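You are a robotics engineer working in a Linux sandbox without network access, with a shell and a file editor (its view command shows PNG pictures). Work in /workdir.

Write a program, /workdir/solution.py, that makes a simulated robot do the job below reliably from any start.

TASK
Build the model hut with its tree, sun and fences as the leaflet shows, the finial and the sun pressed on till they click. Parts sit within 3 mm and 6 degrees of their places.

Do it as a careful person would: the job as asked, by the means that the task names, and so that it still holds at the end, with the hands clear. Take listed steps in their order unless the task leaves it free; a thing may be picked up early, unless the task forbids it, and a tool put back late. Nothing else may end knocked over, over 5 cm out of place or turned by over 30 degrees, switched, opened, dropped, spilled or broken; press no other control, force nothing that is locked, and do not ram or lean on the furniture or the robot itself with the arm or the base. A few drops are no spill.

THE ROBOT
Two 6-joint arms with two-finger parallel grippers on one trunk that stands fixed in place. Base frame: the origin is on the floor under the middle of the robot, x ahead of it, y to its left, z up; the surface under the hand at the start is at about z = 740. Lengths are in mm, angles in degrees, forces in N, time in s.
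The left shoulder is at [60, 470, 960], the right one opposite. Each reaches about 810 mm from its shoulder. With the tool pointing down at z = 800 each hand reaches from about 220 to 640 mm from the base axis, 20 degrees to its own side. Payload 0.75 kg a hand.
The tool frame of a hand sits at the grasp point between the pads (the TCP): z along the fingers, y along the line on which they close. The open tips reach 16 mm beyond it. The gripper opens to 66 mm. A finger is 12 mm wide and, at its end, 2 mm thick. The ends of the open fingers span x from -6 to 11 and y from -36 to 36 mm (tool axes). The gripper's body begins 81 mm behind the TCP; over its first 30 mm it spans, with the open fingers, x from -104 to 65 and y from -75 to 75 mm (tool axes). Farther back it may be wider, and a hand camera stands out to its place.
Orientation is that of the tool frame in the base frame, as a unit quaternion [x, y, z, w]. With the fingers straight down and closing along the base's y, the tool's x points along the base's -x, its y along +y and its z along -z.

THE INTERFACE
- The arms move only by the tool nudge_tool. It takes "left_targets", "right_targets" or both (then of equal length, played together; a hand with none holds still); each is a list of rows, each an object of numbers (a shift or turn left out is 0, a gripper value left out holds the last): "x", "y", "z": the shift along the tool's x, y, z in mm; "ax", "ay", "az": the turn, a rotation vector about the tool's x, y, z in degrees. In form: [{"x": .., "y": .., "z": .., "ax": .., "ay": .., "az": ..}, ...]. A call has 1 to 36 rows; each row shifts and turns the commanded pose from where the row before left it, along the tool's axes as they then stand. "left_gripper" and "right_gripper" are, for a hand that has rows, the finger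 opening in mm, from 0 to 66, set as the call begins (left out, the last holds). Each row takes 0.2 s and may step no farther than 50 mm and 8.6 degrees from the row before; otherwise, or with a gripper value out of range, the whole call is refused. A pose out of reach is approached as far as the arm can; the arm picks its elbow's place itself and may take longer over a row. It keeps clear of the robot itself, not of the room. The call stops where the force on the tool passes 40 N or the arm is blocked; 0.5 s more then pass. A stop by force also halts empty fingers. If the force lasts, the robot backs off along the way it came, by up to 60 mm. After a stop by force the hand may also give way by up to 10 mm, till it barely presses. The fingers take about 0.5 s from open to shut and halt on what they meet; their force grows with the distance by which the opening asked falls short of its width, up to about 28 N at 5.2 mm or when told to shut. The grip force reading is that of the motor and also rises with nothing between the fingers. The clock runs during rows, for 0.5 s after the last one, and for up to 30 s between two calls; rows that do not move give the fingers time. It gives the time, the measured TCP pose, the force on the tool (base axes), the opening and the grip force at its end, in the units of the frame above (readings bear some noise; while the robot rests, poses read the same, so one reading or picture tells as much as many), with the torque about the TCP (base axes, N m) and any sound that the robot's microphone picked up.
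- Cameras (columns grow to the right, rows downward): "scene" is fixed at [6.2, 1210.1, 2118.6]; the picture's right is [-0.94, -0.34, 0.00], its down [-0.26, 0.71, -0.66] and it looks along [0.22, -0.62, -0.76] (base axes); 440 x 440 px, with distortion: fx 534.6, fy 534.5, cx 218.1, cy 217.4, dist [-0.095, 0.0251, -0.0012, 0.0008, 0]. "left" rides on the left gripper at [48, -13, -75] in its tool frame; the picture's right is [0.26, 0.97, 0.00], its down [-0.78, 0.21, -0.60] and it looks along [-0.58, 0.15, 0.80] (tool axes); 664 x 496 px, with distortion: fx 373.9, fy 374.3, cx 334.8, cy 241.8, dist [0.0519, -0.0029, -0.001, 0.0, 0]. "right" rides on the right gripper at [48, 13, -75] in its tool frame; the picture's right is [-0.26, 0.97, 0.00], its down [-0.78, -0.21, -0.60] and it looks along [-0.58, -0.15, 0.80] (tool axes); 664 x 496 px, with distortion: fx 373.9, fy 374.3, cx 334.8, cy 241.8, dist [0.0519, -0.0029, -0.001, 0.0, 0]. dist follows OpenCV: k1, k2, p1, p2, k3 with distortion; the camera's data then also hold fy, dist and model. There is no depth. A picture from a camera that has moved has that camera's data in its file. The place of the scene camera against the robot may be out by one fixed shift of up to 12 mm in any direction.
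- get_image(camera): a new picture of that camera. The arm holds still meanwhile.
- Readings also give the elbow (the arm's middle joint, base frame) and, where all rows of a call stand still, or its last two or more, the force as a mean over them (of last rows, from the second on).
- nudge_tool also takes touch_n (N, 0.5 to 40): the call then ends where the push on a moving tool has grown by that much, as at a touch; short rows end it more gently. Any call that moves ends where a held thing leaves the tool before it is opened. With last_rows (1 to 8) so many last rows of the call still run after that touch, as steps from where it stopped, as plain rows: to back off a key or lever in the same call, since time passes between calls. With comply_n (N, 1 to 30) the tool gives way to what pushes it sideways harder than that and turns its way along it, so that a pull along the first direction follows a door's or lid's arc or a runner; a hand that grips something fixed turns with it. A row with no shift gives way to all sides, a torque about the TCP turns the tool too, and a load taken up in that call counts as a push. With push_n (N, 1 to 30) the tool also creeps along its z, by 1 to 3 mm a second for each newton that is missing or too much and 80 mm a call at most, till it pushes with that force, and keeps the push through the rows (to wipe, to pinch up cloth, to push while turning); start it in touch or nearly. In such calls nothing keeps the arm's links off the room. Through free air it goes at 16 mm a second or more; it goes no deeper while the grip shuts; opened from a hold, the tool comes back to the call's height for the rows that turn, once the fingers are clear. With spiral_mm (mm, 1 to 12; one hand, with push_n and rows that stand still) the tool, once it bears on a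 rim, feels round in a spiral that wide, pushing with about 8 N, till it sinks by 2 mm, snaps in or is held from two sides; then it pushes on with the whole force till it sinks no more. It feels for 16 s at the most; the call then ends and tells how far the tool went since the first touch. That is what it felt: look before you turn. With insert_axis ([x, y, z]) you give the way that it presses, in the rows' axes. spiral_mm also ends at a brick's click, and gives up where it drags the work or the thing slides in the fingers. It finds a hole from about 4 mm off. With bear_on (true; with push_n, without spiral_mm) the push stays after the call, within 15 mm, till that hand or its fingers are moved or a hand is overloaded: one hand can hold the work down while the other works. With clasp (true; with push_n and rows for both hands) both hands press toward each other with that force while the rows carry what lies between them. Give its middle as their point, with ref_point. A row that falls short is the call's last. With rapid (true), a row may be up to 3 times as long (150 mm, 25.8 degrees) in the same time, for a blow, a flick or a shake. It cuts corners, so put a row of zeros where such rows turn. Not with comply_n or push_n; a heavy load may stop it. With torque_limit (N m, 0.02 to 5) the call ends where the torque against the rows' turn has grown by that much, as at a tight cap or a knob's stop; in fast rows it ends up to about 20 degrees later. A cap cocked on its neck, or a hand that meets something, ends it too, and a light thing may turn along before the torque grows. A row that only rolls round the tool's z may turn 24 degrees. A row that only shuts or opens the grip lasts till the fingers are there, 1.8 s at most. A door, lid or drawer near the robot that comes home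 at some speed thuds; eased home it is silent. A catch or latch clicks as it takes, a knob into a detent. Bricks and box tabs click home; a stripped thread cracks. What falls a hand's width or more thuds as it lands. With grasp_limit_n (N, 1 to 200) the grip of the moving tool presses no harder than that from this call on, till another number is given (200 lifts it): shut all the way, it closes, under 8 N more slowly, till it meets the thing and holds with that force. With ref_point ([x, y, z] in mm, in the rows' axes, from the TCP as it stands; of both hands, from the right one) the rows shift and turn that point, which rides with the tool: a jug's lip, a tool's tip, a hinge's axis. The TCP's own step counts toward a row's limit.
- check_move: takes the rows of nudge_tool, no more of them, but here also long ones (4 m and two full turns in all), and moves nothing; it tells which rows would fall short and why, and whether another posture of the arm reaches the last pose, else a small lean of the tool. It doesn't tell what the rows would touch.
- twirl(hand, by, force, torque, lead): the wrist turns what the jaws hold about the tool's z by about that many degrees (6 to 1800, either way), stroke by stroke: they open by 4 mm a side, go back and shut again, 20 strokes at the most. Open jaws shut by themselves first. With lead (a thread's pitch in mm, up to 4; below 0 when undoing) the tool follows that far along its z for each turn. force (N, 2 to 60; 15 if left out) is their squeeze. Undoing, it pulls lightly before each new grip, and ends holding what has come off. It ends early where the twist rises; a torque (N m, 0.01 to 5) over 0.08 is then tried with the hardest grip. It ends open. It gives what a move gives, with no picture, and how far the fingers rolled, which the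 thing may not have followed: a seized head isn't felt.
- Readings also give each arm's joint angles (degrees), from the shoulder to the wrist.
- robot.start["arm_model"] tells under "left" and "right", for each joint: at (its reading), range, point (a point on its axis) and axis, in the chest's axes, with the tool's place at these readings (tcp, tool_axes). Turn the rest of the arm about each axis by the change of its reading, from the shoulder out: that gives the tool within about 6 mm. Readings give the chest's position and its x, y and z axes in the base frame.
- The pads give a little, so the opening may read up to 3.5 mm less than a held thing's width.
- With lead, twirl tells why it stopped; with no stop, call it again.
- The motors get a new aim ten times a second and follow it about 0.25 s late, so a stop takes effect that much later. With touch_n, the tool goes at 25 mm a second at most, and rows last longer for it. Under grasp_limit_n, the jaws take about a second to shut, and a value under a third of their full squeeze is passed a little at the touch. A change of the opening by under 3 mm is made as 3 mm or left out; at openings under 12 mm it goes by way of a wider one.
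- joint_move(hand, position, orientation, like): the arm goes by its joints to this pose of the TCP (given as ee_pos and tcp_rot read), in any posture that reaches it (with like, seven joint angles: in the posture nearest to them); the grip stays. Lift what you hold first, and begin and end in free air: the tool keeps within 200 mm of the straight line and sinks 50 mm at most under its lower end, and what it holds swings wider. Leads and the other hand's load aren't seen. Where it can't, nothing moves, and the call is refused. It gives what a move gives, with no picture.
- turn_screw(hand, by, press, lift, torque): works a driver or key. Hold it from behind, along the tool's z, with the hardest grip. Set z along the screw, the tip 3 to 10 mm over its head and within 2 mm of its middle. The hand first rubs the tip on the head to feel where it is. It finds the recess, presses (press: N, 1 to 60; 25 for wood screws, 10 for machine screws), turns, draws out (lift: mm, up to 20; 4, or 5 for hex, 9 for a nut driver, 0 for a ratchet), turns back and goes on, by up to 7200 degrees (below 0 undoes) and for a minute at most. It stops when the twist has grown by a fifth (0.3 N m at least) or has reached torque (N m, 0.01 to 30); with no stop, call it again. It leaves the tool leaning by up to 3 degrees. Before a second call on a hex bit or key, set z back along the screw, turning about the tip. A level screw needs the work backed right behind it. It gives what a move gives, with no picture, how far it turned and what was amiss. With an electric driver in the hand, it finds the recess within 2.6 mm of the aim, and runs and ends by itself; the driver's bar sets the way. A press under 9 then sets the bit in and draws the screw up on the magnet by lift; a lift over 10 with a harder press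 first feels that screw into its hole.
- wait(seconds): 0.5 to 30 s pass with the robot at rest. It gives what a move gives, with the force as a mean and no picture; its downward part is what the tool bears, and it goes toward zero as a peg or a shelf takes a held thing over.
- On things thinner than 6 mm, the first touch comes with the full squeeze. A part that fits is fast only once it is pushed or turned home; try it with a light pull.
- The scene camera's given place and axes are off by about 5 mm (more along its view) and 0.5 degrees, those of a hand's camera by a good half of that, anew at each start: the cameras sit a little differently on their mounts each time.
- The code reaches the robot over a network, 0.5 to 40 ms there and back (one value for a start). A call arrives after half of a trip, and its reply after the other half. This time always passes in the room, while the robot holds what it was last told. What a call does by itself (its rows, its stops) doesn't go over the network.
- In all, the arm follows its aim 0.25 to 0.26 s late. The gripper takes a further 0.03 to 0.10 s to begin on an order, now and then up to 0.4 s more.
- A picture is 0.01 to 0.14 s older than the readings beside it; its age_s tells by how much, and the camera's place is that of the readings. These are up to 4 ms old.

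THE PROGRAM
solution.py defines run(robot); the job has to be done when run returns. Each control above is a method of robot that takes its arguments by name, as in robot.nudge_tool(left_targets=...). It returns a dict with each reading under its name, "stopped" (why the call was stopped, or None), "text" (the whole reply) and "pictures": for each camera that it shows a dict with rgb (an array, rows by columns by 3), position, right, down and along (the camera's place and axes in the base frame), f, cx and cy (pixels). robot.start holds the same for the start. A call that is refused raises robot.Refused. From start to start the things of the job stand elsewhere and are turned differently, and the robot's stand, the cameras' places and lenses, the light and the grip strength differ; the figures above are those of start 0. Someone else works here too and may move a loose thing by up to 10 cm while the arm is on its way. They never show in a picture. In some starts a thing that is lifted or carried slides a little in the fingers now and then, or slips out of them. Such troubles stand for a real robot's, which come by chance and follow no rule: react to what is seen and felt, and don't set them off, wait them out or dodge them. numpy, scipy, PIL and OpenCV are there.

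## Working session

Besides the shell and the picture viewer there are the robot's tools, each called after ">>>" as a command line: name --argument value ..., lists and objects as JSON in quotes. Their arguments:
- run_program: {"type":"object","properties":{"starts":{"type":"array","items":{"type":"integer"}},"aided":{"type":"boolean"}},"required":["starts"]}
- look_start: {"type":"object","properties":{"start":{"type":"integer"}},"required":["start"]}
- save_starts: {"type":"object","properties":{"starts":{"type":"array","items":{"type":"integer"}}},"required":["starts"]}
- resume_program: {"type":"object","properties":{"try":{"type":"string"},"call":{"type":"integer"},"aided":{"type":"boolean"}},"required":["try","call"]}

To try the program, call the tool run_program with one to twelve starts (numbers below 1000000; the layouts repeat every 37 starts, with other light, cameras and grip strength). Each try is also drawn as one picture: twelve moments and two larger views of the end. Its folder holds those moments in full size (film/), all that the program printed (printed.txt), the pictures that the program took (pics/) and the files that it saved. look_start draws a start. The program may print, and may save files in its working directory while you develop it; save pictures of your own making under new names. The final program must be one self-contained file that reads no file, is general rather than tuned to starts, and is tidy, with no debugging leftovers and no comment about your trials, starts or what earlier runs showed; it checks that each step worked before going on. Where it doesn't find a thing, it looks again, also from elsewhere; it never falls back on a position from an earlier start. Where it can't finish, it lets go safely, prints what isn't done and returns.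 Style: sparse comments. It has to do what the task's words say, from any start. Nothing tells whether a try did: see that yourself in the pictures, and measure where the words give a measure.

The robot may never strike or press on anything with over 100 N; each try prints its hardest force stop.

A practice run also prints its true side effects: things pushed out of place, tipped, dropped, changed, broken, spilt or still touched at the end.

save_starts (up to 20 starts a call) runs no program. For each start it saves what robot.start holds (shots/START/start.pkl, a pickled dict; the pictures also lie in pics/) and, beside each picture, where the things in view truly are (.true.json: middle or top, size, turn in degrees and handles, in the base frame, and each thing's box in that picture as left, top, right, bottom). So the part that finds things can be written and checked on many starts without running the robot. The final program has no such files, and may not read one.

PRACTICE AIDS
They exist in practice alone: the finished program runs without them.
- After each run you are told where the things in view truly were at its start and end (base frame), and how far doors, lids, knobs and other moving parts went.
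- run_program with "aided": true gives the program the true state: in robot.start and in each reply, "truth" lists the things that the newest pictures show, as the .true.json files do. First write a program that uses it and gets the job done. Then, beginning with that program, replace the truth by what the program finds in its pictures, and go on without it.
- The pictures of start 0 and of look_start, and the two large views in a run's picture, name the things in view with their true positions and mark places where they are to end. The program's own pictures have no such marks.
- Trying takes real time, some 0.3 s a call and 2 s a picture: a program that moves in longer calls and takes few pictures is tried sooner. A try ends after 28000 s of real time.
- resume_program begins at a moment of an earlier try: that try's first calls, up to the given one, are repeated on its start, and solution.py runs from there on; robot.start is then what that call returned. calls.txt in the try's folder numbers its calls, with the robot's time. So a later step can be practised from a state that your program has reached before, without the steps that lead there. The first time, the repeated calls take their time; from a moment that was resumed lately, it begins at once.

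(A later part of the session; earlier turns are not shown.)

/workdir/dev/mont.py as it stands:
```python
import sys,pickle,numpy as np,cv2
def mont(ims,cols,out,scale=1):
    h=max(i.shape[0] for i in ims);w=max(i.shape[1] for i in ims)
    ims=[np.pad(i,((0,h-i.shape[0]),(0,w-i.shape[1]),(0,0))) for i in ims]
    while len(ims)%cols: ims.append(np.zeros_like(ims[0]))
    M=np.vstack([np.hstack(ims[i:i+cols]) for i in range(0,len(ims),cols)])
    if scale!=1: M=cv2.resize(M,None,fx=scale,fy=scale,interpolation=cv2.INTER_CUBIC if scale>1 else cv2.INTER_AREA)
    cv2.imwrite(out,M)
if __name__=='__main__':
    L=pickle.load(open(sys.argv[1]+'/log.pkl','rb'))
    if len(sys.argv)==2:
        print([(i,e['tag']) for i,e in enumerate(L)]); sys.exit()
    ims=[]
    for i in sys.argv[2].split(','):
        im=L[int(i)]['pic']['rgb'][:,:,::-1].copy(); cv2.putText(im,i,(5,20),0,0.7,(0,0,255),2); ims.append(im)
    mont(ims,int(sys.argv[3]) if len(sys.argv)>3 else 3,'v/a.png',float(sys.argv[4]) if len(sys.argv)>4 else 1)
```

```bash
cd /workdir && cat src/e_plan.py src/e_site.py
```

```text
# ---------------------------------------------------------------- planning

PAD = np.array([2.5, 0, 7.0])
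LIFT = np.array([0, -1, 0, 0, 1.0, 0])
ROBOT_STAND = Shape('black').block(np.vstack([level(rect(500, 1400, -50), z) for z in (0, 840)]))


class Obstacles:
    """All that one arm has to keep clear of."""

    def __init__(self, world, arm, ignore=(), moved_to=None, floor=TABLE, alone=False):
        self.floor = floor
        things = [(b.shape, (moved_to or {}).get(b, b.pose())) for b in world.known() if b not in ignore]
        things.append((ROBOT_STAND, EYE))
        if world.leaflet:
            things.append(world.leaflet)
        self.things = [(shape, inv(T)) for shape, T in things]
        self.spheres = np.array([(*carry(T, shape.middle), shape.radius) for shape, T in things])
        self.other = np.zeros((0, 4)) if alone else arm.other.balls()[::3] + (0, 0, 0, 25)

    def gap(self, balls, within=25):
        least = min(within, (balls[:, 2] - balls[:, 3]).min() - self.floor)
        low, high = (balls[:, :3] - balls[:, 3:]).min(0), (balls[:, :3] + balls[:, 3:]).max(0)

        def near(spheres):
            return norm(spheres[:, :3] - np.clip(spheres[:, :3], low, high)) - spheres[:, 3] < least

        for k in np.flatnonzero(near(self.spheres)):
            shape, back = self.things[k]
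            least = shape.distance(moved(back, balls), least)
        other = self.other[near(self.other)]
        if len(other):
            least = min(least, (norm(balls[:, None, :3] - other[:, :3]) - balls[:, 3:] - other[:, 3]).min())
        return least


def strain(arm, T):
    """How awkward a tool pose is for the arm; infinite where it is out of reach."""
    q = arm.joints(T, exact=False)
    if q is None:
        return np.inf
    room = np.minimum(q - JOINT_LOW, JOINT_HIGH - q)
    return (np.square(np.maximum(0, 1 - room / (20, 15, 30, 40, 22, 25))) @ (3, 3, 3, 2, 3, 3)
            + (q[3] / 120) ** 2 + (q[5] / 300) ** 2)


def route(world, arm, goal, gap):
    """Joint stations that take the arm and its load to the goal, higher and higher until the way is free."""
    obstacles = Obstacles(world, arm, [arm.held], floor=TABLE + 45)
    load = moved(arm.held.T, arm.held.shape.cloud) if arm.held else np.zeros((0, 4))

    def balls(q):
        return np.vstack([arm.balls(q, gap), moved(arm.pose(q), load)])

    ends = [(B[:, :3], obstacles.gap(B)) for B in (balls(arm.q), balls(goal))]

    def free(a, b):
        steps = int(norm(balls(a) - balls(b)).max() / 14) + 2
        for q in np.linspace(a, b, steps + 1)[1:]:
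            B = balls(q)
            need = min(22, *(room - 1.5 + 0.2 * norm(B[:, :3] - P).min() for P, room in ends))
            if obstacles.gap(B) < need:
                return False
        return True

    rng = np.random.default_rng(0)
    lifts = [(0, 0), (0, 6), (6, 0), (6, 6), (0, 13), (13, 0), (13, 13), (22, 22), (32, 32)]
    for k, (first, last) in enumerate(lifts + list(rng.choice((0, 4, 8, 14), (40, 2)))):
        detour = [(arm.q + goal) / 2 + 16 * LIFT + rng.normal(0, (12, 10, 20, 25, 15, 25))] * (k >= len(lifts))
        stations = [arm.q + first * LIFT] * bool(first) + detour + [goal + last * LIFT] * bool(last)
        stations = [np.clip(q, JOINT_LOW, JOINT_HIGH) for q in stations] + [goal]
        if all(free(a, b) for a, b in itertools.pairwise([arm.q] + stations)):
            return stations
    raise Trouble('no free way')


def viewpoint(world, arm, target, distance, wish, ignore=(), reserved=()):
    """Joints that aim the camera at a point; wish gives the cost of each direction to look from."""
    gaze = unit(np.array([-0.52, 0.14 * arm.sign, 0.84]))
    shapes = [(b.shape, b.pose()) for b in world.known() if b not in ignore and b is not arm.held] + arm.other.shapes()
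    shapes = [(shape, inv(T)) for shape, T in shapes if norm(carry(T, shape.middle) - target) < shape.radius + distance]
    around = target + 10 * np.array([(0, 0, 0), (1, 0, 0), (-1, 0, 0), (0, 1, 0), (0, -1, 0)])
    options = []
    for steep, count in ((90, 1), (72, 6), (55, 12), (40, 12), (25, 18), (12, 18)):
        for bearing in np.arange(count) * 360 / count:
            way = rz(bearing) @ ry(-steep)[:, 0]
            cost, eye = wish(way), target + distance * way
            if cost > 20:
                continue
            cost += 4 * np.any([shape.hides(carry(back, eye), carry(back, around)) for shape, back in shapes] or [[0]], 0).mean()
            for roll in range(0, 360, 30):
                R = rot(way * roll) @ swing(gaze, -way)
                if R[2, 2] < -0.15:
                    T = frame(eye - R @ arm.mount[:3, 3], R)
                    options.append((cost + 0.5 * strain(arm, T) + norm(rotvec(arm.reading[:3, :3].T @ R)) / 300, T))
    obstacles = Obstacles(world, arm, [arm.held])
    obstacles.other = np.vstack([obstacles.other, *reserved])
    for cost, T in sorted(options, key=lambda o: o[0])[:200]:
        q = arm.joints(T) if cost < 50 else None
        if q is not None and obstacles.gap(arm.balls(q, 66)) > 22 and T[2, 3] > TABLE + 85:
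            return q
    return None


def backwards(T):
    """The way up that keeps the open fingers beside what lies between them."""
    return unit(UP - T[2, 1] * T[:3, 1])


class Grasp:
    """A tool pose in a part's frame, with the spins of the part that suit taking and placing it."""

    def __init__(self, tool, width, cost):
        self.tool, self.width, self.cost = tool, width, cost
        self.arm = self.goal = self.start = self.end = self.open_start = self.open_end = None


def grasps(kind):
    for height, direction, width, *aside in kind.holds:
        for lean in range(-170, 181, 10):
            tool = frame((sum(aside), 0, height), rz(direction) @ ry(-lean) @ DOWN) @ frame(-PAD)
            yield Grasp(tool, width, (height - kind.holds[0][0]) / 30 + ((lean - 5) / (35 if lean > 0 else 22)) ** 2 * (abs(lean) < 70)
                        + 6 * (abs(lean) >= 70))


def clear_height(shape, pose, T):
    """How far the tool at T must go back to have its tips above the shape."""
    return max(15, carry(pose, shape.points)[:, 2].max() - carry(T, (2.5, 0, FINGER_TIP))[2] + 14)


def hand_room(obstacles, arm, T, width, rise):
    """The best opening at T and on the way up from it, and what its lack of room costs."""
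    ways = [arm.joints(frame(backwards(T) * h) @ T) for h in (0, 0.3 * rise, 0.65 * rise, rise)]
    best = (np.inf, None)
    if all(q is not None for q in ways):
        for spare in (16, 10, 6):
            opening, room = min(66, width + spare), 7
            for q in ways:
                room = obstacles.gap(arm.balls(q, opening) - (0, 0, -1.5, 0), room)
                if room < 1.2:
                    break
            else:
                best = min(best, (3 / room + 3 / spare, opening))
                if room > 3:
                    break
    return best


def plan_move(world, part, start, goal, depth=0):
    """The grasp that best takes a part from one pose to another, or None."""
    kind, options = part.kind, []
    for arm in world.arms:
        for grasp in grasps(kind):
            ends = []
            for pose, rise in ((start, 45), (goal, depth + 20)):
                tools = [(pose @ spin @ grasp.tool, spin) for spin in kind.spins]
                costs = [(max(strain(arm, T), strain(arm, raised(T, rise))) + 6 * T[2, 1] ** 2, spin)
                         for T, spin in tools if T[2, 2] < -0.42 and abs(T[2, 1]) < 0.75]
                ends.append(sorted((c for c in costs if c[0] < np.inf), key=lambda c: c[0]))
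                if not ends[-1]:
                    break
            else:
                options.append((grasp.cost + ends[0][0][0] + ends[1][0][0], arm, grasp, ends))
    rooms = {arm: [Obstacles(world, arm, moved_to={part: T}, alone=True) for T in (start, goal)] for arm in world.arms}
    best = None
    for bound, arm, grasp, ends in sorted(options, key=lambda o: o[0]):
        if best and bound + 1.4 > best.cost:
            break
        chosen = []
        for obstacles, pose, spins in zip(rooms[arm], (start, goal), ends):
            choice = (np.inf,)
            for cost, spin in spins:
                if cost + 0.7 < choice[0]:
                    T = pose @ spin @ grasp.tool
                    tight, opening = hand_room(obstacles, arm, T, grasp.width, clear_height(part.shape, pose, T))
                    choice = min(choice, (cost + tight, spin, opening), key=lambda c: c[0])
            if choice[0] == np.inf:
                break
            chosen.append(choice)
        else:
            grasp.cost += chosen[0][0] + chosen[1][0]
            grasp.goal = goal
            grasp.arm, (_, grasp.start, grasp.open_start), (_, grasp.end, grasp.open_end) = arm, *chosen
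            if best is None or grasp.cost < best.cost:
                best = grasp
    return best


# ---------------------------------------------------------------- where to build

def wrist_places(k):
    """Where the wrist can be, in the lawn's frame, while a part goes into seat k, and what each of these grasps costs."""
    seat, rows = SEATS[k], []
    built = [(s.kind.shape, inv(s.T)) for s in SEATS[:k + 1]]
    for grasp in grasps(seat.kind):
        hand = hand_balls(min(66, grasp.width + 8))
        for spin in seat.kind.spins if grasp.cost < 3 else ():
            T = seat.T @ spin @ grasp.tool
            balls = moved(T, hand)
            if balls[:, 2].min() > 3 and all(shape.distance(moved(back, balls), 2) > 1.2 for shape, back in built):
                rows.append((*carry(raised(T, seat.depth + 20), (0, 0, -HAND_LENGTH)), grasp.cost))
    return np.array(rows)


def site_costs(world, sites, first=0):
    """How awkward the rest of the building is with the lawn at each x, y and yaw."""
    total = np.zeros(len(sites))
    c, s = np.cos(sites[:, 2:] * DEG), np.sin(sites[:, 2:] * DEG)
    for k, seat in enumerate(SEATS[first:], first):
        x, y, z, grasp_cost = wrist_places(k).T
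        tray = next(entry[1] for entry in PACKING if entry[0] is seat.kind)
        passing = {POST: 4, FENCE: 2.5, TRUNK: 2.5, POLE: 5}.get(seat.kind, 12 if seat.kind.turns else 1.2)
        costs = []
        for arm in world.arms:
            reach = np.sqrt((sites[:, :1] + c * x - s * y - arm.shoulder[0]) ** 2 + (sites[:, 1:2] + s * x + c * y - arm.shoulder[1]) ** 2
                            + (world.lawn.T[2, 3] + z - arm.shoulder[2]) ** 2)
            cost = grasp_cost + np.square(np.maximum(0, reach - 540) / 35) + 15 * (reach > STRETCH - 6)
            costs.append(cost.min(1) + passing * (arm.side != tray))
        total += np.min(costs, 0)
    return total


def slide_poses(start, goal):
    way = untwist(inv(start) @ goal)
    n = int(max(norm(way[:3]) / 12, norm(way[3:]) / 4)) + 1
    return [blend(start, goal, k / n) for k in range(n + 1)]


def choose_site(world, ignore=()):
    """The pose to slide the lawn to, and its cost."""
    start = world.lawn.pose()
    shifts = np.mgrid[-200:21:10, -140:141:10, -45:46:7.5].reshape(3, -1).T
    sites = shifts + (*start[:2, 3], heading(start[:3, 0]))
    front = min(carry(tray.pose(), tray.shape.points)[:, 0].min() for tray in world.trays.values())
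    front = min(front - 40, carry(start, LAWN.shape.points)[:, 0].min() - 1)
    kept = sites[:, 0] - np.abs(150 * np.cos(sites[:, 2] * DEG)) - np.abs(100 * np.sin(sites[:, 2] * DEG)) > front
    shifts, sites = shifts[kept], sites[kept]
    costs = site_costs(world, sites) + norm(shifts[:, :2]) / 100 + np.abs(shifts[:, 2]) / 15 + shifts.any(1)
    corners = rect(300, 200)
    rim = np.vstack([np.linspace(a, b, 20) for a, b in zip(corners, np.roll(corners, 1, 0))])
    rim = level(np.vstack([level(rim, z) for z in (-20, -10, 0)]), 0)
    obstacles = Obstacles(world, world.arms[0], [world.lawn, *ignore], floor=0, alone=True)
    need = min(14, obstacles.gap(moved(start, rim)) - 1)
    for k in np.argsort(costs):
        goal = frame((*sites[k, :2], start[2, 3]), rz(sites[k, 2]))
        if all(obstacles.gap(moved(T, rim)) > need for T in slide_poses(goal, start)):
            return goal, costs[k]


def lawn_grip(world, goal):
    """The arm, its pose in the lawn's frame with a finger in each of two sockets, and how far it can slide the lawn."""
    poses, options = slide_poses(world.lawn.pose(), goal), []
    for arm in world.arms:
        obstacles = Obstacles(world, arm, [world.lawn], alone=True)
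        for rib, spin, lean in itertools.product(range(0, 360, 90), (90, -90), range(-24, 25, 8)):
            tool = frame((*HUT, -3), rz(rib)) @ frame((0, 42, 0), rz(spin) @ ry(-lean) @ DOWN) @ frame((-2.7, 0, 4 - FINGER_TIP))
            strains = []
            for T in [raised(poses[0], 40)] + poses:
                strains.append(strain(arm, T @ tool))
                if strains[-1] > 4 or obstacles.gap(moved(T @ tool, hand_balls(66))) < 8:
                    strains.pop()
                    break
            if len(strains) > min(3, len(poses)):
                cost = max(strains) + (lean / 16) ** 2 + 10 * (len(poses) + 1 - len(strains)) / len(poses)
                options.append((cost, arm, tool, poses[len(strains) - 2]))
    return min(options, key=lambda o: o[0])[1:] if options else None


# ---------------------------------------------------------------- passing parts on

def free_spots(world, part, arms, count):
    """Level places with room for a part, within easy reach of these arms."""
    grid = level(np.mgrid[260:600:15, -480:481:15].reshape(2, -1).T, TABLE)
    front = min(carry(tray.pose(), tray.shape.points)[:, 0].min() for tray in world.trays.values())
    cost = np.max([np.abs(norm(grid[:, :2] - arm.shoulder[:2]) - 420) for arm in arms], 0)
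    points = part.shape.points
    foot = norm(points[points[:, 2] < points[:, 2].min() + 0.1, :2]).max()
    support = 26 if part.kind is SUN else min(foot, 28) + 5
    edges = LAWN.shape.edges
    holes = [carry(world.lawn.pose(), edges[edges[:, 12] == RIM, :3])] * int(foot < 15 or part.kind.turns)
    holes += [carry(world.trays[tray].pose() @ frame(at, rz(yaw)), kind.shape.cloud[kind.shape.cloud[:, 2] < 1, :3])
              for kind, tray, at, yaw in PACKING if at[2] or kind is LARGE_ROOF]
    holes = np.vstack(holes)[:, :2]
    obstacles = Obstacles(world, arms[0], [part, *world.bodies[:3]], floor=0, alone=True)
    spots = []
    for place in grid[np.argsort(cost)]:
        if place[0] < front + 10 or norm(holes - place[:2]).min() < support + 5 or any(norm(place[:2] - s[:2]) < 40 for s in spots):
            continue
        under, around = (ground_height(world, place + level(circle(r, n=12), 0)) for r in (support, part.shape.radius + 14))
        spot = np.r_[place[:2], under[0] - points[:, 2].min()]
        if under.min() == around.max() and obstacles.gap(moved(frame(spot), part.shape.cloud)) > 18:
            spots.append(spot)
            if len(spots) == count:
                break
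    return spots


def resting_poses(world, part, arms):
    yaws = range(0, 180, 45) if part.kind.turns == 2 else (0, 45) if part.kind.turns else (0,)
    return [frame(spot, rz(yaw)) for spot in free_spots(world, part, arms, 12 if len(yaws) == 1 else 5) for yaw in yaws]


def cradle_poses(world, part):
    """Poses of a round part laid on its side in the mouth of an empty pocket."""
    top = part.shape.points[:, 2].max()
    radius = norm(part.shape.points[:, :2]).max()
    others = Obstacles(world, world.arms[0], [part, *world.bodies[:3]], floor=0, alone=True)
    poses = []
    for kind, tray, at, _ in PACKING:
        if kind in (POST, TRUNK):
            centre = carry(world.trays[tray].pose(), (*at[:2], math.sqrt(radius ** 2 - 10.5 ** 2)))
            if others.gap(np.array([[*centre, radius]])) > 8 and norm(centre - part.pose()[:3, 3]) > 30:
                poses += [frame(centre, rz(yaw) @ ry(90 if part.kind is SUN else 104)) @ frame((0, 0, radius - top)) for yaw in range(0, 360, 60)]
    return poses


def plan_leg(world, part, goal, depth, rested=0):
    """The next move of a part: to the goal itself, or to a rest from which it gets there better."""
    start = part.pose()
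    tilt = angle(start[:3, 2], UP)
    best = None if part.kind is SUN and tilt > 5 else plan_move(world, part, start, goal, depth)
    least = best.cost if best else np.inf
    detour = 2.5 + 3 * rested + 10 * (part.shape.colour == 'yellow')
    if least < detour + 3:
        return best
    ends = [plan_move(world, part, T, T, depth) for T in (goal, start)]
    if ends[0] is None:
        return None
    routes = [(rest, goal, depth) for rest in resting_poses(world, part, [end.arm for end in ends if end])]
    if tilt > 95 and part.kind in (SUN, SMALL_CROWN):
        routes = [(rest, frame(rest[:3, 3]), 0) for rest in cradle_poses(world, part)] + routes * (tilt < 125)
    for k, (rest, end, depth) in enumerate(routes):
        if k >= 3 and least < detour + 4 + k / 2:
            break
        first = plan_move(world, part, start, rest)
        second = first and first.cost + detour < least and plan_move(world, part, rest, end, depth)
        if second and max(first.cost, second.cost) + detour < least:
            best, least = first, max(first.cost, second.cost) + detour
    return best
```

```bash
cd /workdir && cat src/f_look.py src/g_hand.py
```

```text
# ---------------------------------------------------------------- looking

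POCKET = np.array([0.3, 0.3, 0.15, 0.4, 0.4, 1.0])
LOOSE = np.array([2.5, 2.5, 0.2, 0.3, 0.3, 0])


class Surveyor:
    """Moves the cameras about and keeps the world up to date."""

    def __init__(self, robot):
        self.robot, self.world = robot, World(robot)
        self.arms, self.lawn = self.world.arms, self.world.lawn

    def picture(self, arm):
        picture = Picture(arm, self.robot.get_image(camera=arm.side)['pictures'][arm.side])
        arm.q = picture.q
        return picture

    def see(self, arm, bodies=()):
        world = self.world
        self.last = self.picture(arm)
        return world.update(self.last, list(dict.fromkeys([self.lawn, *world.trays.values(), *bodies])))

    def travel(self, arm, q, gap=None):
        if q is None:
            raise Trouble('out of reach')
        self.checked(arm, arm.sweep(route(self.world, arm, q, max(gap or 0, arm.gap)), gap=gap, rest=1))

    def checked(self, arm, done):
        part = arm.held
        if part and arm.gap < 0.75 * arm.held_width - 1:
            self.world.put(part, part.pose(), [8] * 6)
            arm.held, part.sure = None, False
            raise Trouble('the %s slipped out of the fingers' % part.kind.name)
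        if not done:
            raise Trouble('the arm was stopped')

    def park(self, arm):
        q = arm.joints(frame((300, 470 * arm.sign, 1060), DOWN))
        if norm(q - arm.q) > 8:
            self.travel(arm, q)

    def survey(self):
        world, pictures = self.world, {}
        self.park(self.arms[1])
        for arm in self.arms:
            self.park(arm.other)
            taken = pictures[arm] = [Picture(arm, self.robot.start['pictures'][arm.side])]
            for y, distance, tilt, roll in SURVEY[arm.side]:
                target = np.array([470, y, TABLE + 20])
                R = rz(heading(target - arm.shoulder)) @ ry(-tilt) @ DOWN @ rz(roll)
                gaze = unit(np.array([-0.5, 0.135 * arm.sign, 0.86]))
                q = arm.joints(frame(target - R @ (distance * gaze + arm.mount[:3, 3]), R))
                if q is not None:
                    self.travel(arm, q, 66)
                    taken.append(self.picture(arm))
            greys = np.vstack([p.table_colour() for p in taken])
            arm.balance = np.median(greys / greys[:, 1:2], 0).astype(np.float32)
            for picture in taken[:3]:
                world.see_fingers(picture)
            if self.lawn.T is None and not world.find_lawn(taken[1:4]):
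                raise Trouble('the lawn is not in sight')
            for picture in taken[1:4]:
                world.update(picture, [self.lawn])
            if not world.find_tray(arm.side, taken):
                raise Trouble('a tray is not in sight')
            for picture in taken[1:]:
                world.update(picture, [self.lawn, *world.trays.values()])
        world.find_leaflet(pictures[self.arms[0]] + pictures[self.arms[1]])
        for arm in self.arms:
            self.unpack(arm.side, pictures[arm][1:])
        for part in world.parts:
            if not part.sure:
                part.T = None
                for _, place in likely_places(world, pictures[self.arms[0]] + pictures[self.arms[1]], part, 1):
                    world.put(part, frame(place - part.shape.middle), [8] * 6)

    def unpack(self, side, pictures):
        """Checks which parts are where their tray keeps them."""
        world, tray = self.world, self.world.trays[side]
        packed = {part: entry[2:] for part, entry in zip(world.parts, PACKING) if entry[1] == side}
        for part, (at, yaw) in packed.items():
            world.put(part, tray.pose() @ frame(at, rz(yaw)), POCKET if at[2] else LOOSE, tray)
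        for part in packed:
            support = []
            for picture in pictures:
                saved = world.save()
                support += world.align(picture, [part]).values()
                world.restore(saved)
            part.sure = bool(support) and np.sort(support)[-2:].mean() > part.kind.seen

    def views(self, arm, place, distance, count, ignore=()):
        """Pictures of a place from several sides."""
        pictures, ways = [], []
        for _ in range(count):
            q = viewpoint(self.world, arm, place, distance,
                          lambda way: abs(way[2] - 0.8) + sum(4 * max(0, 1 - angle(way, w) / 65) for w in ways), ignore)
            if q is None:
                break
            self.travel(arm, q, 66)
            self.see(arm)
            pictures.append(self.last)
            ways.append(unit(self.last.pose()[:3, 3] - place))
        return pictures

    def locate_lawn(self, arm):
        if self.see(arm).get(self.lawn, 0) < LAWN.seen:
            raise Trouble('the lawn is not where it was')
        self.views(arm, self.lawn.pose()[:3, 3], 330, 2)

    def nearest_arm(self, place):
        arm = min(self.arms, key=lambda a: norm(a.shoulder - place))
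        self.park(arm.other)
        return arm

    def examine(self, part, place):
        arm = self.nearest_arm(place)
        pictures = self.views(arm, place, 170 + part.shape.radius, 3, [part])
        part.sure = len(pictures) > 1 and identify(self.world, pictures, part, place)
        return part.sure


SURVEY = {'left': [(70, 430, -5, 0), (70, 380, 0, -45), (240, 380, -20, 30), (400, 400, -25, 0), (400, 380, -15, 60), (560, 380, -20, -40)],
          'right': [(70, 400, 10, 0), (70, 340, 25, 45), (-100, 380, -10, -30), (-270, 400, -25, 0), (-270, 380, -15, -60), (-430, 380, -20, 40)]}


# ---------------------------------------------------------------- handling

IN_HAND = np.array([1.2, 0.5, 1.2, 1.2, 3.0, 1.2])
SLIDE = np.array([0.5, 0.1, 0.5, 0.3, 1.2, 0.3])
NUDGED = FLAT * (0.4, 0.4, 0, 0, 0, 0.15)
SETTLED = np.array([0.3, 0.3, 0.3, 0.5, 0.5, 1.0])


class Handler(Surveyor):
    """Takes parts and sets them down."""

    def settle(self, arm, T, within=0.6, tries=3):
        for _ in range(tries):
            self.checked(arm, arm.line(T, rest=1))
            if norm((arm.pose()[:3, 3] - T[:3, 3]) * (1, 1, 0.5)) < within:
                break

    def respin(self, part, spin):
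        part.T = part.T @ spin
        A = np.eye(self.world.size)
        A[part.at, part.at] = adjoint(inv(spin))
        self.world.cov = A @ self.world.cov @ A.T

    def refit(self, pictures, part, sigma, axes=None, others=()):
        """Fits a part that may have shifted a little, or else a good deal; gives its mean support."""
        world, saved, best = self.world, self.world.save(), (-1, None)
        for widening in (1, 4):
            world.loosen(part, widening * sigma, axes)
            support = [world.update(p, world.bodies[:3] + [part, *others]).get(part) for p in pictures]
            support = [s for s in support if s is not None] or [0]
            if np.mean(support) > best[0] + 0.03:
                best = np.mean(support), world.save()
            if min(support) > 0.75:
                break
            world.restore(saved)
        world.restore(best[1])
        return best[0]

    def take(self, part, grasp):
        arm, world = grasp.arm, self.world
        self.park(arm.other)
        self.respin(part, grasp.start)
        T = part.pose() @ grasp.tool
        rise = clear_height(part.shape, part.pose(), T)
        self.travel(arm, arm.joints(frame(backwards(T) * rise) @ T), grasp.open_start)
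        if self.refit([self.picture(arm)], part, 0.3 * SETTLED) < part.kind.seen:
            part.sure = False
            raise Trouble('the %s is not where it was' % part.kind.name)
        T = part.pose() @ grasp.tool
        self.settle(arm, frame(backwards(T) * (rise - 8)) @ T, min(1.5, (grasp.open_start - grasp.width) / 7))
        self.checked(arm, arm.line(frame(backwards(T) * 3) @ T, step=7))
        self.settle(arm, T, 1.0, 2)
        hold = inv(arm.pose()) @ part.pose()
        arm.grip(0, 5)
        if not -4 < arm.gap - grasp.width < 2.5:
            part.sure = False
            self.let_go(arm, grasp.open_start, rise)
            raise Trouble('the grip missed the %s' % part.kind.name)
        site = carry(grasp.tool, PAD)
        if part.kind.turns:
            hold = hold @ frame(site) @ turn(swing(hold[1, :3], grasp.tool[:3, 1]).T) @ frame(-site)
        hold[1, 3] -= carry(hold, site)[1]
        world.put(part, arm.pose() @ hold, IN_HAND, arm, arm.pose() @ frame(PAD))
        arm.held, arm.held_width, part.placed = part, arm.gap, False
        T = arm.pose()
        self.checked(arm, arm.trace([raised(T, h) for h in (2, 5, 9, 13, 19, 27, 35, 42)], rest=1))
        self.refit([self.picture(arm)], part, SLIDE, arm.pose() @ frame(PAD))

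    def let_go(self, arm, opening, rise):
        arm.grip(opening, 4)
        arm.held = None
        T = arm.pose()
        arm.trace([frame(backwards(T) * h) @ T for h in np.r_[1, 3, np.linspace(7, rise, int(rise / 7))]], rest=1)

    def set_down(self, arm, goal, opening):
        """Leaves the held part on a level place or in a cradle."""
        part, world = arm.held, self.world
        self.travel(arm, arm.joints(raised(goal, 25) @ inv(part.T)))
        self.refit([self.picture(arm)], part, SLIDE, arm.pose() @ frame(PAD))
        self.settle(arm, raised(goal, 4) @ inv(part.T))
        self.checked(arm, arm.line(raised(goal, -1.5) @ inv(part.T), step=1.5, rest=1, lead=0))
        rise = clear_height(part.shape, goal, arm.pose())
        place = frame(np.r_[part.pose()[:2, 3], goal[2, 3]], goal[:3, :3])
        world.put(part, place, (1, 1, 0.4, 0.3, 0.3, 2) if goal[2, 2] > 0.99 else (1, 1, 1, 6, 6, 0))
        self.let_go(arm, opening, rise)
        part.sure = self.refit([self.picture(arm)], part, 0.3 * SETTLED) >= part.kind.seen and part.kind is not SUN

    def slide_lawn(self, goal):
        """Pinches the lawn between two sockets and slides it toward the goal."""
        world, lawn = self.world, self.lawn
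        grip = lawn_grip(world, goal)
        if grip is None:
            raise Trouble('the lawn is out of reach')
        arm, tool, goal = grip
        self.park(arm.other)
        self.travel(arm, arm.joints(raised(lawn.pose(), 35) @ tool), 66)
        self.see(arm)
        self.settle(arm, raised(lawn.pose(), 13) @ tool)
        self.see(arm)
        self.settle(arm, raised(lawn.pose(), 10) @ tool, 0.4)
        arm.line(lawn.pose() @ tool, step=2.5, rest=1, lead=0)
        if (arm.pose() @ inv(tool))[2, 3] > lawn.pose()[2, 3] + 3.5:
            self.let_go(arm, 66, 30)
            raise Trouble('the fingers missed the sockets')
        arm.grip(0, 3)
        lead, rest = np.zeros(6), goal
        for _ in range(8 + len(slide_poses(lawn.pose(), goal))):
            T = arm.pose() @ inv(tool)
            rest = frame((*T[:2, 3], goal[2, 3]), rz(heading(T[:3, 0])))
            poses = slide_poses(rest, goal)[1:4]
            if norm(untwist(inv(rest) @ goal) * (1, 1, 0, 0, 0, 2)) < 6 or not arm.trace([P @ tool for P in poses], lead=lead):
                break
            lead = np.clip(lead + 0.6 * (arm.joints(poses[-1] @ tool) - arm.q), -DRAG_LEAD, DRAG_LEAD)
        arm.follow([arm.q] * 2, lead=lead / 2)
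        arm.follow([arm.q] * 2, lead=0)
        T = arm.pose() @ inv(tool)
        world.put(lawn, frame((*T[:2, 3], goal[2, 3]), rz(heading(T[:3, 0]))), FLAT * 3)
        self.let_go(arm, 66, 45)
        self.locate_lawn(arm)


DRAG_LEAD = np.array([5, 3, 4, 4, 7, 22])
```

```bash
cd /workdir && cat src/h_mate.py src/i_job.py src/z_debug.py src/t_all.py src/t_res.py dev/b.sh
```

```text
# ---------------------------------------------------------------- putting parts in

# The way in: share of the tilt, the leading corner's distance from the seat's wall, and its height over the mouth.
HOVER, READY = (1, 1.8, 22), (1, 1.8, 2)
ENTRY = np.array([READY, (1, 1.8, -2), (1, -1.5, -3), (1, -1.5, -4), (0, -1.2, -6)])
ENTRY_ROWS = (4, 5, 1, 9)


class Entry:
    """The poses of a part on its way into a seat, tipped so that one corner goes first and finds the seat's wall."""

    def __init__(self, seat, spin, bearing, scale=1.0, aside=(0, 0)):
        self.seat, self.spin, self.aside = seat, spin, np.r_[aside, 0]
        way = rz(bearing)[:2, 0]
        self.way = np.sign(way) if seat.kind.turns else way
        self.tilt = scale * seat.tilt

    def pose(self, goal, share, inward, height):
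        corner = np.r_[self.way * self.seat.half, self.seat.kind.shape.points[:, 2].min()]
        shift = np.r_[self.way * (self.tilt > 0) * (inward if self.seat.over_peg else -inward), self.seat.depth + height]
        x, y = share * self.way * self.tilt
        return goal @ frame(corner + shift + self.aside, rot((-y, x, 0))) @ frame(-corner) @ self.spin


class Fitter(Handler):
    """Puts held parts into their seats."""

    def __init__(self, robot):
        super().__init__(robot)
        self.filled = {}

    def seat_pose(self, seat):
        """Where a seat is, going by the tops of the parts that carry it."""
        lawn = self.lawn.pose()
        if not seat.on:
            return lawn @ seat.T
        planned, found = [], []
        for carrier in (SEATS[k] for k in seat.on):
            top = (0, 0, carrier.kind.shape.points[:, 2].max())
            planned.append(carry(carrier.T, top))
            found.append(carry(inv(lawn) @ self.filled[carrier].pose(), top))
        shift = np.mean(found, 0) - np.mean(planned, 0)
        yaw = wrap(heading(found[1] - found[0]) - heading(planned[1] - planned[0])) if len(seat.on) == 2 else 0
        return lawn @ frame(shift) @ seat.T @ turn(rz(yaw))

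    def neighbours(self, seat):
        return [part for other, part in self.filled.items() if other is not seat and norm((other.T - seat.T)[:2, 3]) < 95]

    def entries(self, arm, seat, spin):
        """The ways in that the hand has room for, the easiest first."""
        part, goal, options = arm.held, self.seat_pose(seat), []
        obstacles = Obstacles(self.world, arm, [part], alone=True)
        for scale in (1, 0.5, 0):
            for bearing in range(45, 405, 90 if seat.kind.turns else 45) if scale and seat.tilt.any() else (45,):
                entry = Entry(seat, spin, bearing, scale)
                tools = [entry.pose(goal, *stage) @ inv(part.T) for stage in (HOVER, ENTRY[3], (0, 0, -seat.depth))]
                if all(arm.joints(T) is not None for T in tools):
                    room = min(obstacles.gap(moved(T, hand_balls(arm.gap)), 8) for T in tools)
                    if room > 0.5:
                        options.append((max(strain(arm, T) for T in tools[:2]) + 3 / room + 4 * (1 - scale), entry))
        if not options:
            raise Trouble('no room for the hand')
        options.sort(key=lambda o: o[0])
        return [entry for cost, entry in options if cost < options[0][0] + 1.8]

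    def post_observer(self, arm, seat, tools):
        """Brings the other hand's camera to where it sees the part and its seat from the side."""
        part = arm.held
        target = carry(self.seat_pose(seat), (0, 0, seat.depth + 10))
        own = unit(carry(arm.pose(), arm.mount[:3, 3]) - target)
        facing = self.seat_pose(seat)[:3, 1] * (part.kind.turns == 2)

        def wish(way):
            return 3 * (way @ own) ** 2 + 4 * (way[2] - 0.45) ** 2 + 6 * max(0, abs(way @ facing) - 0.8) + 6 * facing.any() * max(0, 0.4 - abs(way @ facing))

        reserved = [arm.balls(arm.joints(T))[::3] + (0, 0, 0, 15) for T in tools if arm.joints(T) is not None]
        carriers = [self.filled[SEATS[k]] for k in seat.on]
        for distance in (170, 220, 280):
            q = viewpoint(self.world, arm.other, target, distance + 0.4 * part.shape.radius, wish, [part, *carriers], reserved)
            try:
                return self.travel(arm.other, q, 66)
            except Trouble:
                pass

    def sight(self, arm, seat):
        pictures = [self.picture(arm.other), self.picture(arm)]
        self.world.loosen(self.lawn, NUDGED)
        for part in self.neighbours(seat):
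            self.world.loosen(part, 0.4 * SETTLED)
        return self.refit(pictures, arm.held, SLIDE, arm.pose() @ frame(PAD), self.neighbours(seat))

    def height(self, part, seat):
        return carry(inv(self.seat_pose(seat)), part.pose()[:3, 3])[2]

    def enter(self, arm, seat, entry):
        """One try at the seat; tells whether the part went down."""
        part, goal = arm.held, self.seat_pose(seat)

        def tool(*stage):
            return entry.pose(goal, *stage) @ inv(part.T)

        self.settle(arm, tool(1, 1.8, 5), 0.6, 2)
        self.settle(arm, tool(*READY), 0.5 if entry.tilt.all() else 0.25, 5)
        stages = np.vstack([np.linspace(a, b, n + 1)[1:] for (a, b), n in zip(itertools.pairwise(ENTRY), ENTRY_ROWS)])
        self.checked(arm, arm.trace([tool(*stage) for stage in (stages if entry.tilt.any() else stages[:4])], lead=0, rest=1))
        entry.aside = np.zeros(3)
        for _ in range(12):
            height = self.height(part, seat)
            if height < 1.2:
                return True
            aim = max(height - (5 if height > seat.depth - 6 else 14), -2)
            self.checked(arm, arm.trace([tool(0, 0, h - seat.depth) for h in np.linspace(height, aim, 6)[1:]], lead=0, rest=1))
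            if self.height(part, seat) > (height + aim) / 2 + 0.5:
                break
        return self.height(part, seat) < (6 if seat.clicks else 3)

    def press(self, arm, seat):
        """Pushes a part down with the fingertips astride its top."""
        part = self.filled[seat]
        opening = 0.6 * part.kind.holds[0][2] - 8.5
        top = carry(part.pose(), (0, 0, part.shape.points[:, 2].max() - 1.8))
        obstacles, options = Obstacles(self.world, arm, [part]), []
        for R in (arm.pose()[:3, :3] @ ry(a) for a in range(-70, 71, 5)):
            T = frame(top - R @ (3.5 - np.clip(16 * R[2, 0], -4.5, 4.5), 0, FINGER_TIP), R)
            if R[2, 2] < -0.3 and obstacles.gap(moved(raised(T, -5), hand_balls(opening))) > 2:
                options.append((strain(arm, raised(T, 15)) + (angle(R[:, 2], -UP) / 12) ** 2, T))
        cost, T = min(options, key=lambda o: o[0], default=(np.inf, None))
        if cost == np.inf:
            raise Trouble('no way to press the %s' % part.kind.name)
        self.checked(arm, arm.line(raised(T, 16)))
        arm.grip(opening, 5)
        self.settle(arm, raised(T, 7))
        self.checked(arm, arm.line(T, step=2, lead=0))
        sideways, firm = np.zeros(3), 0
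        for force in range(6, 64, 4):
            lead = arm.lead_for(sideways - force * UP)
            done = arm.trace([T] * 2, lead=lead, rest=2)
            miss = (T - arm.pose())[:3, 3]
            sideways += miss * (1, 1, 0)
            firm += arm.reply.get(arm.side + '_mean force', UP)[2] > 24
            if not done or firm == 2 or norm(miss) > 8:
                break
        arm.follow([arm.q], lead=lead / 2)
        for _ in range(2):
            if arm.line(raised(T, 22), step=5, rest=1):
                break

    def mate(self, arm, seat, grasp):
        part, world, arm.clicked = arm.held, self.world, False
        for attempt in range(10):
            entries = self.entries(arm, seat, grasp.end)
            entry = entries[attempt % len(entries)]
            tools = [entry.pose(self.seat_pose(seat), *stage) @ inv(part.T) for stage in (HOVER, READY, (0, 0, -seat.depth))]
            if attempt:
                self.checked(arm, arm.line(raised(arm.pose(), seat.depth + 12 - self.height(part, seat)), step=6))
                self.settle(arm, tools[0], 2, 1)
            else:
                self.travel(arm, arm.joints(tools[0]))
                tools += [other.pose(self.seat_pose(seat), *HOVER) @ inv(part.T) for other in entries[1:]]
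                self.post_observer(arm, seat, tools)
            if self.sight(arm, seat) < 0.4:
                raise Trouble('the %s does not sit in the fingers as it should' % part.kind.name)
            entry.aside = np.r_[(attempt >= 2) * 0.35 * math.sqrt(attempt) * rz(137.5 * attempt + 175)[:2, 0], 0]
            if self.enter(arm, seat, entry):
                break
        else:
            self.checked(arm, arm.line(raised(arm.pose(), seat.depth + 25 - self.height(part, seat)), step=6))
            raise Trouble('the %s does not go in' % part.kind.name)
        place = self.seat_pose(seat) @ grasp.end
        world.put(part, place, SETTLED, self.lawn)
        self.filled[seat], part.placed = part, True
        self.let_go(arm, grasp.open_end, clear_height(part.shape, place, arm.pose()))
        for _ in range(4):
            support = self.refit([self.picture(arm.other), self.picture(arm)], part, 0.5 * SETTLED + (0, 0, seat.clicks, 0, 0, 0), None, self.neighbours(seat))
            if _ or not seat.clicks:
                break
            self.press(arm, seat)
        return support >= part.kind.seen and self.misfit(seat) < 1

    def misfit(self, seat):
        """How far the part is from its seat, as a share of what is allowed."""
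        part = self.filled[seat]
        off = inv(self.lawn.pose() @ seat.T) @ part.pose()
        return max(norm(carry(off, part.shape.middle) - part.shape.middle) / 3, angle(off[:3, 2], UP) / 6)


# ---------------------------------------------------------------- the job

class Builder(Fitter):
    def find(self, part):
        if part.T is not None and self.examine(part, carry(part.pose(), part.shape.middle)):
            return
        raise Trouble('the %s is not to be found' % part.kind.name)

    def bring_lawn(self):
        goal, _ = choose_site(self.world)
        for _ in range(4):
            if norm(untwist(inv(self.lawn.pose()) @ goal) * (1, 1, 0, 0, 0, 2)) < 15:
                break
            self.slide_lawn(goal)

    def fill(self, seat):
        part = next(p for p in self.world.parts if p.kind is seat.kind and not p.placed)
        for leg in range(5):
            if not part.sure:
                self.find(part)
            goal = self.seat_pose(seat)
            grasp = plan_leg(self.world, part, goal, seat.depth, leg)
            if grasp is None:
                raise Trouble('no way to take the %s' % part.kind.name)
            self.take(part, grasp)
            if grasp.goal is goal:
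                return self.mate(grasp.arm, seat, grasp)
            self.set_down(grasp.arm, grasp.goal @ grasp.end, grasp.open_end)


import pickle, time, os, traceback, functools
np.set_printoptions(precision=2, suppress=True, linewidth=220)
LOG = open('log.txt', 'w', buffering=1); T0 = time.time(); COUNT = [0, 0]
def log(*a): print('%4d %4.0f' % (COUNT[1], time.time() - T0), *a, file=LOG)
def dump(w):
    ix = lambda p: None if p is None else ('a', w.arms.index(p)) if isinstance(p, Arm) else ('b', w.bodies.index(p))
    return dict(arms=[{k: (ix(v) if k == 'held' else {a: b for a, b in v.items() if a != 'pictures'} if k == 'reply' else v.copy() if hasattr(v, 'copy') else v) for k, v in vars(a).items() if k not in ('robot', 'other')} for a in w.arms],
                bodies=[(ix(b.parent), b.T, (b.placed, b.sure)) for b in w.bodies], cov=w.cov.copy(), leaflet=w.leaflet and w.leaflet[1])
def undump(w, d):
    ix = lambda p: None if p is None else (w.arms if p[0] == 'a' else w.bodies)[p[1]]
    for a, v in zip(w.arms, d['arms']): vars(a).update(v); a.held = ix(v['held']); a.par = a.par.copy()
    for b, (p, T, placed) in zip(w.bodies, d['bodies']): b.parent, b.T, (b.placed, b.sure) = ix(p), T, placed or (False, False)
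    w.cov = d['cov'].copy()
    if d['leaflet'] is not None: w.leaflet = (LEAFLET, d['leaflet'])
class Counting:
    def __init__(s, robot): s.r, s.start, s.Refused = robot, robot.start, robot.Refused
    def __getattr__(s, name):
        def call(**k):
            r = getattr(s.r, name)(**k); COUNT[1] += 1
            if name == 'get_image': s.image = r
            if name != 'get_image' and (r.get('stopped') or any(w in r['text'] for w in ('out of reach', 'click', 'thud', 'ound', 'crack'))):
                log('REPLY', r.get('stopped'), [l for l in r['text'].split('\n') if not l.startswith(('left_', 'right_', 'chest', 't:'))])
            return r
        return call
os.makedirs('dbg', exist_ok=True)
_picture = Surveyor.picture
def picture(self, arm):
    p = _picture(self, arm); COUNT[0] += 1; p.n = COUNT[0]
    data = dict(self.robot.image['pictures'][arm.side]); data['rgb'] = cv2.imencode('.png', data['rgb'])[1]
    d = dump(self.world); d['cov'] = d['cov'].astype(np.float32)
    pickle.dump(dict(side=arm.side, data=data, state=d), open('dbg/%03d.pkl' % p.n, 'wb'))
    return p
Surveyor.picture = picture
def save_fit(w, p):
    if hasattr(p, 'n'): pickle.dump([(b.pose() if b.T is not None else None) for b in w.bodies] + [p.pose(), p.arm.eye()], open('dbg/%03d.fit' % p.n, 'wb'))
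def short(name): return ''.join(w[0] for w in name.split()) if ' ' in name else name[:3]
_update = World.update
def update(self, p, bodies):
    r = _update(self, p, bodies); save_fit(self, p)
    log('   pic', getattr(p, 'n', 0), p.arm.side[0], ' '.join('%s:%.0f' % (short(b.kind.name), 100 * v) for b, v in r.items()))
    return r
World.update = update
def after(cls, name, note):
    f = getattr(cls, name)
    def g(self, *a, **k):
        r = f(self, *a, **k); note(self, r, *a, **k); return r
    setattr(cls, name, g)
def before(cls, name, note):
    f = getattr(cls, name)
    def g(self, *a, **k):
        note(self, *a, **k); return f(self, *a, **k)
    setattr(cls, name, g)
def pose_text(T): return '%s yaw %.0f tilt %.1f' % (T[:3, 3].round(1), heading(T[:3, 0]), angle(T[:3, 2], UP))
def rel(self, seat, part):
    T = inv(self.seat_pose(seat)) @ part.pose(); yaw = heading(T[:3, 0]); k = part.kind.turns
    return untwist(T @ turn(rz(-round(yaw * k / 360) * 360 / k if k else -yaw)))
after(Handler, 'refit', lambda s, r, pics, *a, **k: [save_fit(s.world, p) for p in pics])
before(Handler, 'take', lambda s, part, g: log('TAKE', part.kind.name, g.arm.side, 'cost %.1f' % g.cost, 'lean %.0f' % angle(g.tool[:3, 2], -UP), carry(g.tool, PAD), g.width, g.open_start, g.open_end, 'from', pose_text(part.pose()), 'to', g.goal[:3, 3].round()))
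after(Handler, 'take', lambda s, r, part, g: log(' held', g.arm.gap, untwist(part.T @ g.tool)))
after(Handler, 'set_down', lambda s, r, *a: log(' set down'))
before(Handler, 'slide_lawn', lambda s, goal: log('SLIDE', pose_text(s.lawn.pose()), 'to', pose_text(goal)))
after(Handler, 'slide_lawn', lambda s, r, goal: log(' slid', pose_text(s.lawn.pose())))
after(Surveyor, 'examine', lambda s, r, part, place: log('EXAMINE', part.kind.name, r, place.round(), pose_text(part.pose()) if part.T is not None else None))
after(Fitter, 'sight', lambda s, r, arm, seat: log(' sight %.2f' % r, 'hold', untwist(turn(DOWN) @ arm.held.T)[:3], 'rel', rel(s, seat, arm.held), 'sd', s.world.spread(arm.held, s.lawn), 'seat', (inv(s.lawn.pose() @ seat.T) @ s.seat_pose(seat))[:3, 3]))
after(Fitter, 'enter', lambda s, r, arm, seat, e: log(' ENTER', short(seat.kind.name), r, e.way, e.tilt, rel(s, seat, arm.held)))
after(Fitter, 'press', lambda s, r, arm, seat: log(' PRESS', arm.clicked))
after(Fitter, 'mate', lambda s, r, arm, seat, g: log('MATED', seat.kind.name, r, rel(s, seat, s.filled[seat]), 'misfit %.2f' % s.misfit(seat)))
TRACE = [None]
_enter = Fitter.enter
def enter(self, arm, seat, e):
    TRACE[0] = (self, seat)
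    try: return _enter(self, arm, seat, e)
    finally: TRACE[0] = None
Fitter.enter = enter
def traced(arm, r, poses, **k):
    if TRACE[0] and arm.held:
        s, seat = TRACE[0]; log('    at', rel(s, seat, arm.held), 'err', carry(inv(s.seat_pose(seat) ), arm.held.pose()[:3, 3]) - carry(inv(s.seat_pose(seat)), (poses[-1] @ arm.held.T)[:3, 3]), 'F', arm.reply[arm.side + '_force'])
    elif 'lead' in k and np.any(k['lead']): log('    lead', k['lead'], 'err', arm.pose()[:3, 3] - poses[-1][:3, 3], 'F', arm.reply[arm.side + '_force'], arm.reply[arm.side + '_torque'], arm.gap)
after(Arm, 'trace', traced)
def checkpoint(self, name):
    d = dump(self.world); d['filled'] = {SEATS.index(s): self.world.bodies.index(p) for s, p in self.filled.items()}
    pickle.dump(d, open('dbg/%s.state' % name, 'wb')); log('CHECKPOINT', name, 'call', COUNT[1])
def resume(self, path):
    d = pickle.load(open(path, 'rb')); undump(self.world, d); self.filled = {SEATS[k]: self.world.bodies[i] for k, i in d['filled'].items()}
    for a in self.arms: a.note(self.robot.start)
def resumed(robot, run, name, call):
    c = Counting(robot); d = pickle.load(open('/workdir/runs/%s/dbg/%s.state' % (run, name), 'rb'))
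    c.start = pickle.load(open('/workdir/shots/0/start.pkl', 'rb')); h = Builder(c); c.start = robot.start
    COUNT[1] = call; resume(h, '/workdir/runs/%s/dbg/%s.state' % (run, name)); return h
def run(robot):
    h = Builder(Counting(robot)); w = h.world
    try:
        h.survey()
        for b in w.parts:
            if not b.sure and b.T is not None: h.examine(b, carry(b.pose(), b.shape.middle))
        checkpoint(h, 'survey')
        h.bring_lawn()
        for k, seat in enumerate(SEATS):
            checkpoint(h, 'seat%d' % k)
            h.fill(seat)
        for a in h.arms: h.park(a)
    except Exception:
        log(traceback.format_exc()); print(traceback.format_exc()[-300:])
def run(robot):
    h = resumed(robot, '016_start0', 'seat14', 585); w = h.world
    try:
        for k, seat in list(enumerate(SEATS))[14:]:
            checkpoint(h, 'seat%d' % k)
            h.fill(seat)
        for a in h.arms: h.park(a)
    except Exception:
        log(traceback.format_exc()); print(traceback.format_exc()[-300:])
#!/bin/sh
cd /workdir; cat src/[a-s]_*.py src/z_debug.py src/$1 > solution.py; python -m py_compile solution.py && echo built
```

```bash
cd /workdir && ls runs | tail -8; ls runs/019_start0 | head -20; ls start0/pics; cat dev/v.py; cat dev/lib.py; cat dev/dry.py; ls dev
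```

```text
013_start13
013_start9
014_start0
015_start0
016_start0
017_start0
018_start0
019_start0
calls.txt
dbg
film
film.png
log.txt
pics
printed.txt
solution.py
000_left.json
000_left.png
000_right.json
000_right.png
000_scene.json
000_scene.png
# usage: v.py run n[:u,v],... half scale cols [raw]
from lib import *
run,items=sys.argv[1],sys.argv[2].split('/'); half=int(sys.argv[3]); sc=float(sys.argv[4]); cols=int(sys.argv[5]); mode=sys.argv[6] if len(sys.argv)>6 else 'fit'
ims=[]
for it in items:
    n,*c=it.split(':'); w,p=load(run,int(n),mode!='prior'); u,v=map(int,c[0].split(',')) if c else (332,300)
    for m in (('raw','fit') if mode=='both' else (mode,)):
        im=overlay(w,p,[] if m=='raw' else None,sc)
        if half: im=im[max(0,int((v-half)*sc)):int((v+half)*sc),max(0,int((u-half)*sc)):int((u+half)*sc)]
        im=im.copy(); cv2.putText(im,n,(4,18),0,.6,(0,0,255),2); ims.append(im)
mont(ims,cols,'v/a.png')
import sys,pickle,glob,time,os; sys.path.insert(0,'/workdir/dev')
from mont import mont
for f in sorted(glob.glob('/workdir/src/[a-s]_*.py')): exec(compile(open(f).read(),f,'exec'))
np.set_printoptions(precision=2,suppress=True,linewidth=200)
class Fake:
    def __init__(s,start): s.start=start
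def overlay(w,pic,bodies=None,scale=1,crop=None):
    im=cv2.resize(pic.rgb[:,:,::-1],None,fx=scale,fy=scale,interpolation=cv2.INTER_CUBIC)
    for b in (w.known() if bodies is None else bodies):
        for u,v in (w.marks(pic,b).uv+.5)*scale-.5: cv2.circle(im,(int(round(u*4)),int(round(v*4))),3,(255,0,255),-1,cv2.LINE_AA,2)
    return im if crop is None else im[crop[1]*scale:crop[3]*scale,crop[0]*scale:crop[2]*scale]
def names(sup): return ' '.join('%s:%.2f'%(b.kind.name,v) for b,v in sup.items())
def pose_str(T): return '%s yaw %.1f tilt %.1f'%(T[:3,3].round(1),heading(T[:3,0]),angle(T[:3,2],UP))
_z=open('/workdir/src/z_debug.py').read()
exec(_z[_z.index('def dump'):_z.index('class Counting')])
def load(run,n,fit=True):
    d=pickle.load(open(f'/workdir/runs/{run}/dbg/{n:03d}.pkl','rb'))
    if d['data']['rgb'].ndim<3: d['data']['rgb']=cv2.imdecode(d['data']['rgb'],1)
    st={**d['state']['arms'][0]['reply'],'pictures':{'left':d['data'],'right':d['data']}}
    w=World(Fake(st)); undump(w,d['state']); w.cov=w.cov.astype(float); arm=w.arms[d['side']=='right']; p=Picture(arm,d['data'])
    f=f'/workdir/runs/{run}/dbg/{n:03d}.fit'
    if fit and os.path.exists(f):
        F=pickle.load(open(f,'rb'))
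        for b,T in zip(w.bodies,F): b.parent,b.T=None,T
        p.pose=lambda: F[-2]
    return w,p
from lib import *
import lib
from r2 import layout,truth
W0=load('011_start8',12,False)[0]
def world_of(s):
    w=load('011_start8',12,False)[0]; x,y,yaw,TL,TR=layout(s)
    for a in w.arms: a.par[:]=0; a.held=None; a.q=a.joints(frame((300,470*a.sign,1060),DOWN)); a.gap=66
    w.lawn.T=frame((x,y,766),rz(yaw)); TL[2,3]=TR[2,3]=758; w.trays['left'].T=TL; w.trays['right'].T=TR
    for b,(k,t,at,ya) in zip(w.parts,PACKING): b.parent=None; b.T=w.trays[t].T@frame(at,rz(ya)); b.sure=True
    w.parts[18].T=TR@frame((185,0,-18)); w.leaflet=(LEAFLET,frame((max(TL[0,3],TR[0,3])+195,y,740)))
    return w
if __name__=='__main__':
  for s in map(int,sys.argv[1:]):
    t=time.time(); w=world_of(s); goal,c=choose_site(w); d=untwist(inv(w.lawn.T)@goal); line='%2d yaw%4d move(%4d,%4d,%3d) c%5.1f '%(s,heading(w.lawn.T[:3,0]),*(goal[:2,3]-w.lawn.T[:2,3]),round(d[5]),c)
    for k in range(3):
        if norm(untwist(inv(w.lawn.T)@goal))<1: break
        g=lawn_grip(w,goal)
        if g is None: line+='NOGRIP '; w.lawn.T=goal; break
        line+='%s%d '%(g[0].side[0],round(angle(g[1][:3,2],-UP))); w.lawn.T=g[2]
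    line+='| '
    if s%2: w.parts[11].T=w.parts[11].T@frame((0,0,30.3),rx(175))
    for seat in SEATS:
        b=next(p for p in w.parts if p.kind is seat.kind and not p.placed); goal=w.lawn.T@seat.T; line+=seat.kind.name[0]+':'
        for leg in range(4):
            g=plan_leg(w,b,goal,seat.depth,leg)
            if g is None: line+='NONE'; break
            line+='%s%.0f'%(g.arm.side[0].upper(),g.cost)+('' if g.cost<4 else '(%d)'%round(angle(g.tool[:3,2],-UP))); b.T=g.goal
            if g.goal is goal: break
        b.T=goal; b.placed=True; line+=' '
    print(line,'%.0fs'%(time.time()-t),flush=True)
b.sh
ba.py
base0.py
col.py
core0.py
dry.py
ex.py
f1.py
f2.py
f3.py
f4.py
f5.py
f6.py
f7.py
fing.pkl
fing.py
fing2.py
fit.py
fric.py
fric2.py
fric3.py
geo1.pkl
geo1.py
geo2.py
geo2c.pkl
geo3.pkl
geo3.py
kin1.py
lay.py
lib.py
mont.py
q.py
q2.py
q3.py
q4.py
q5.py
q6.py
r2.py
reach.py
rect.py
sub.py
t1.py
t1b.py
t2.py
t3.py
t4.py
v.py
```

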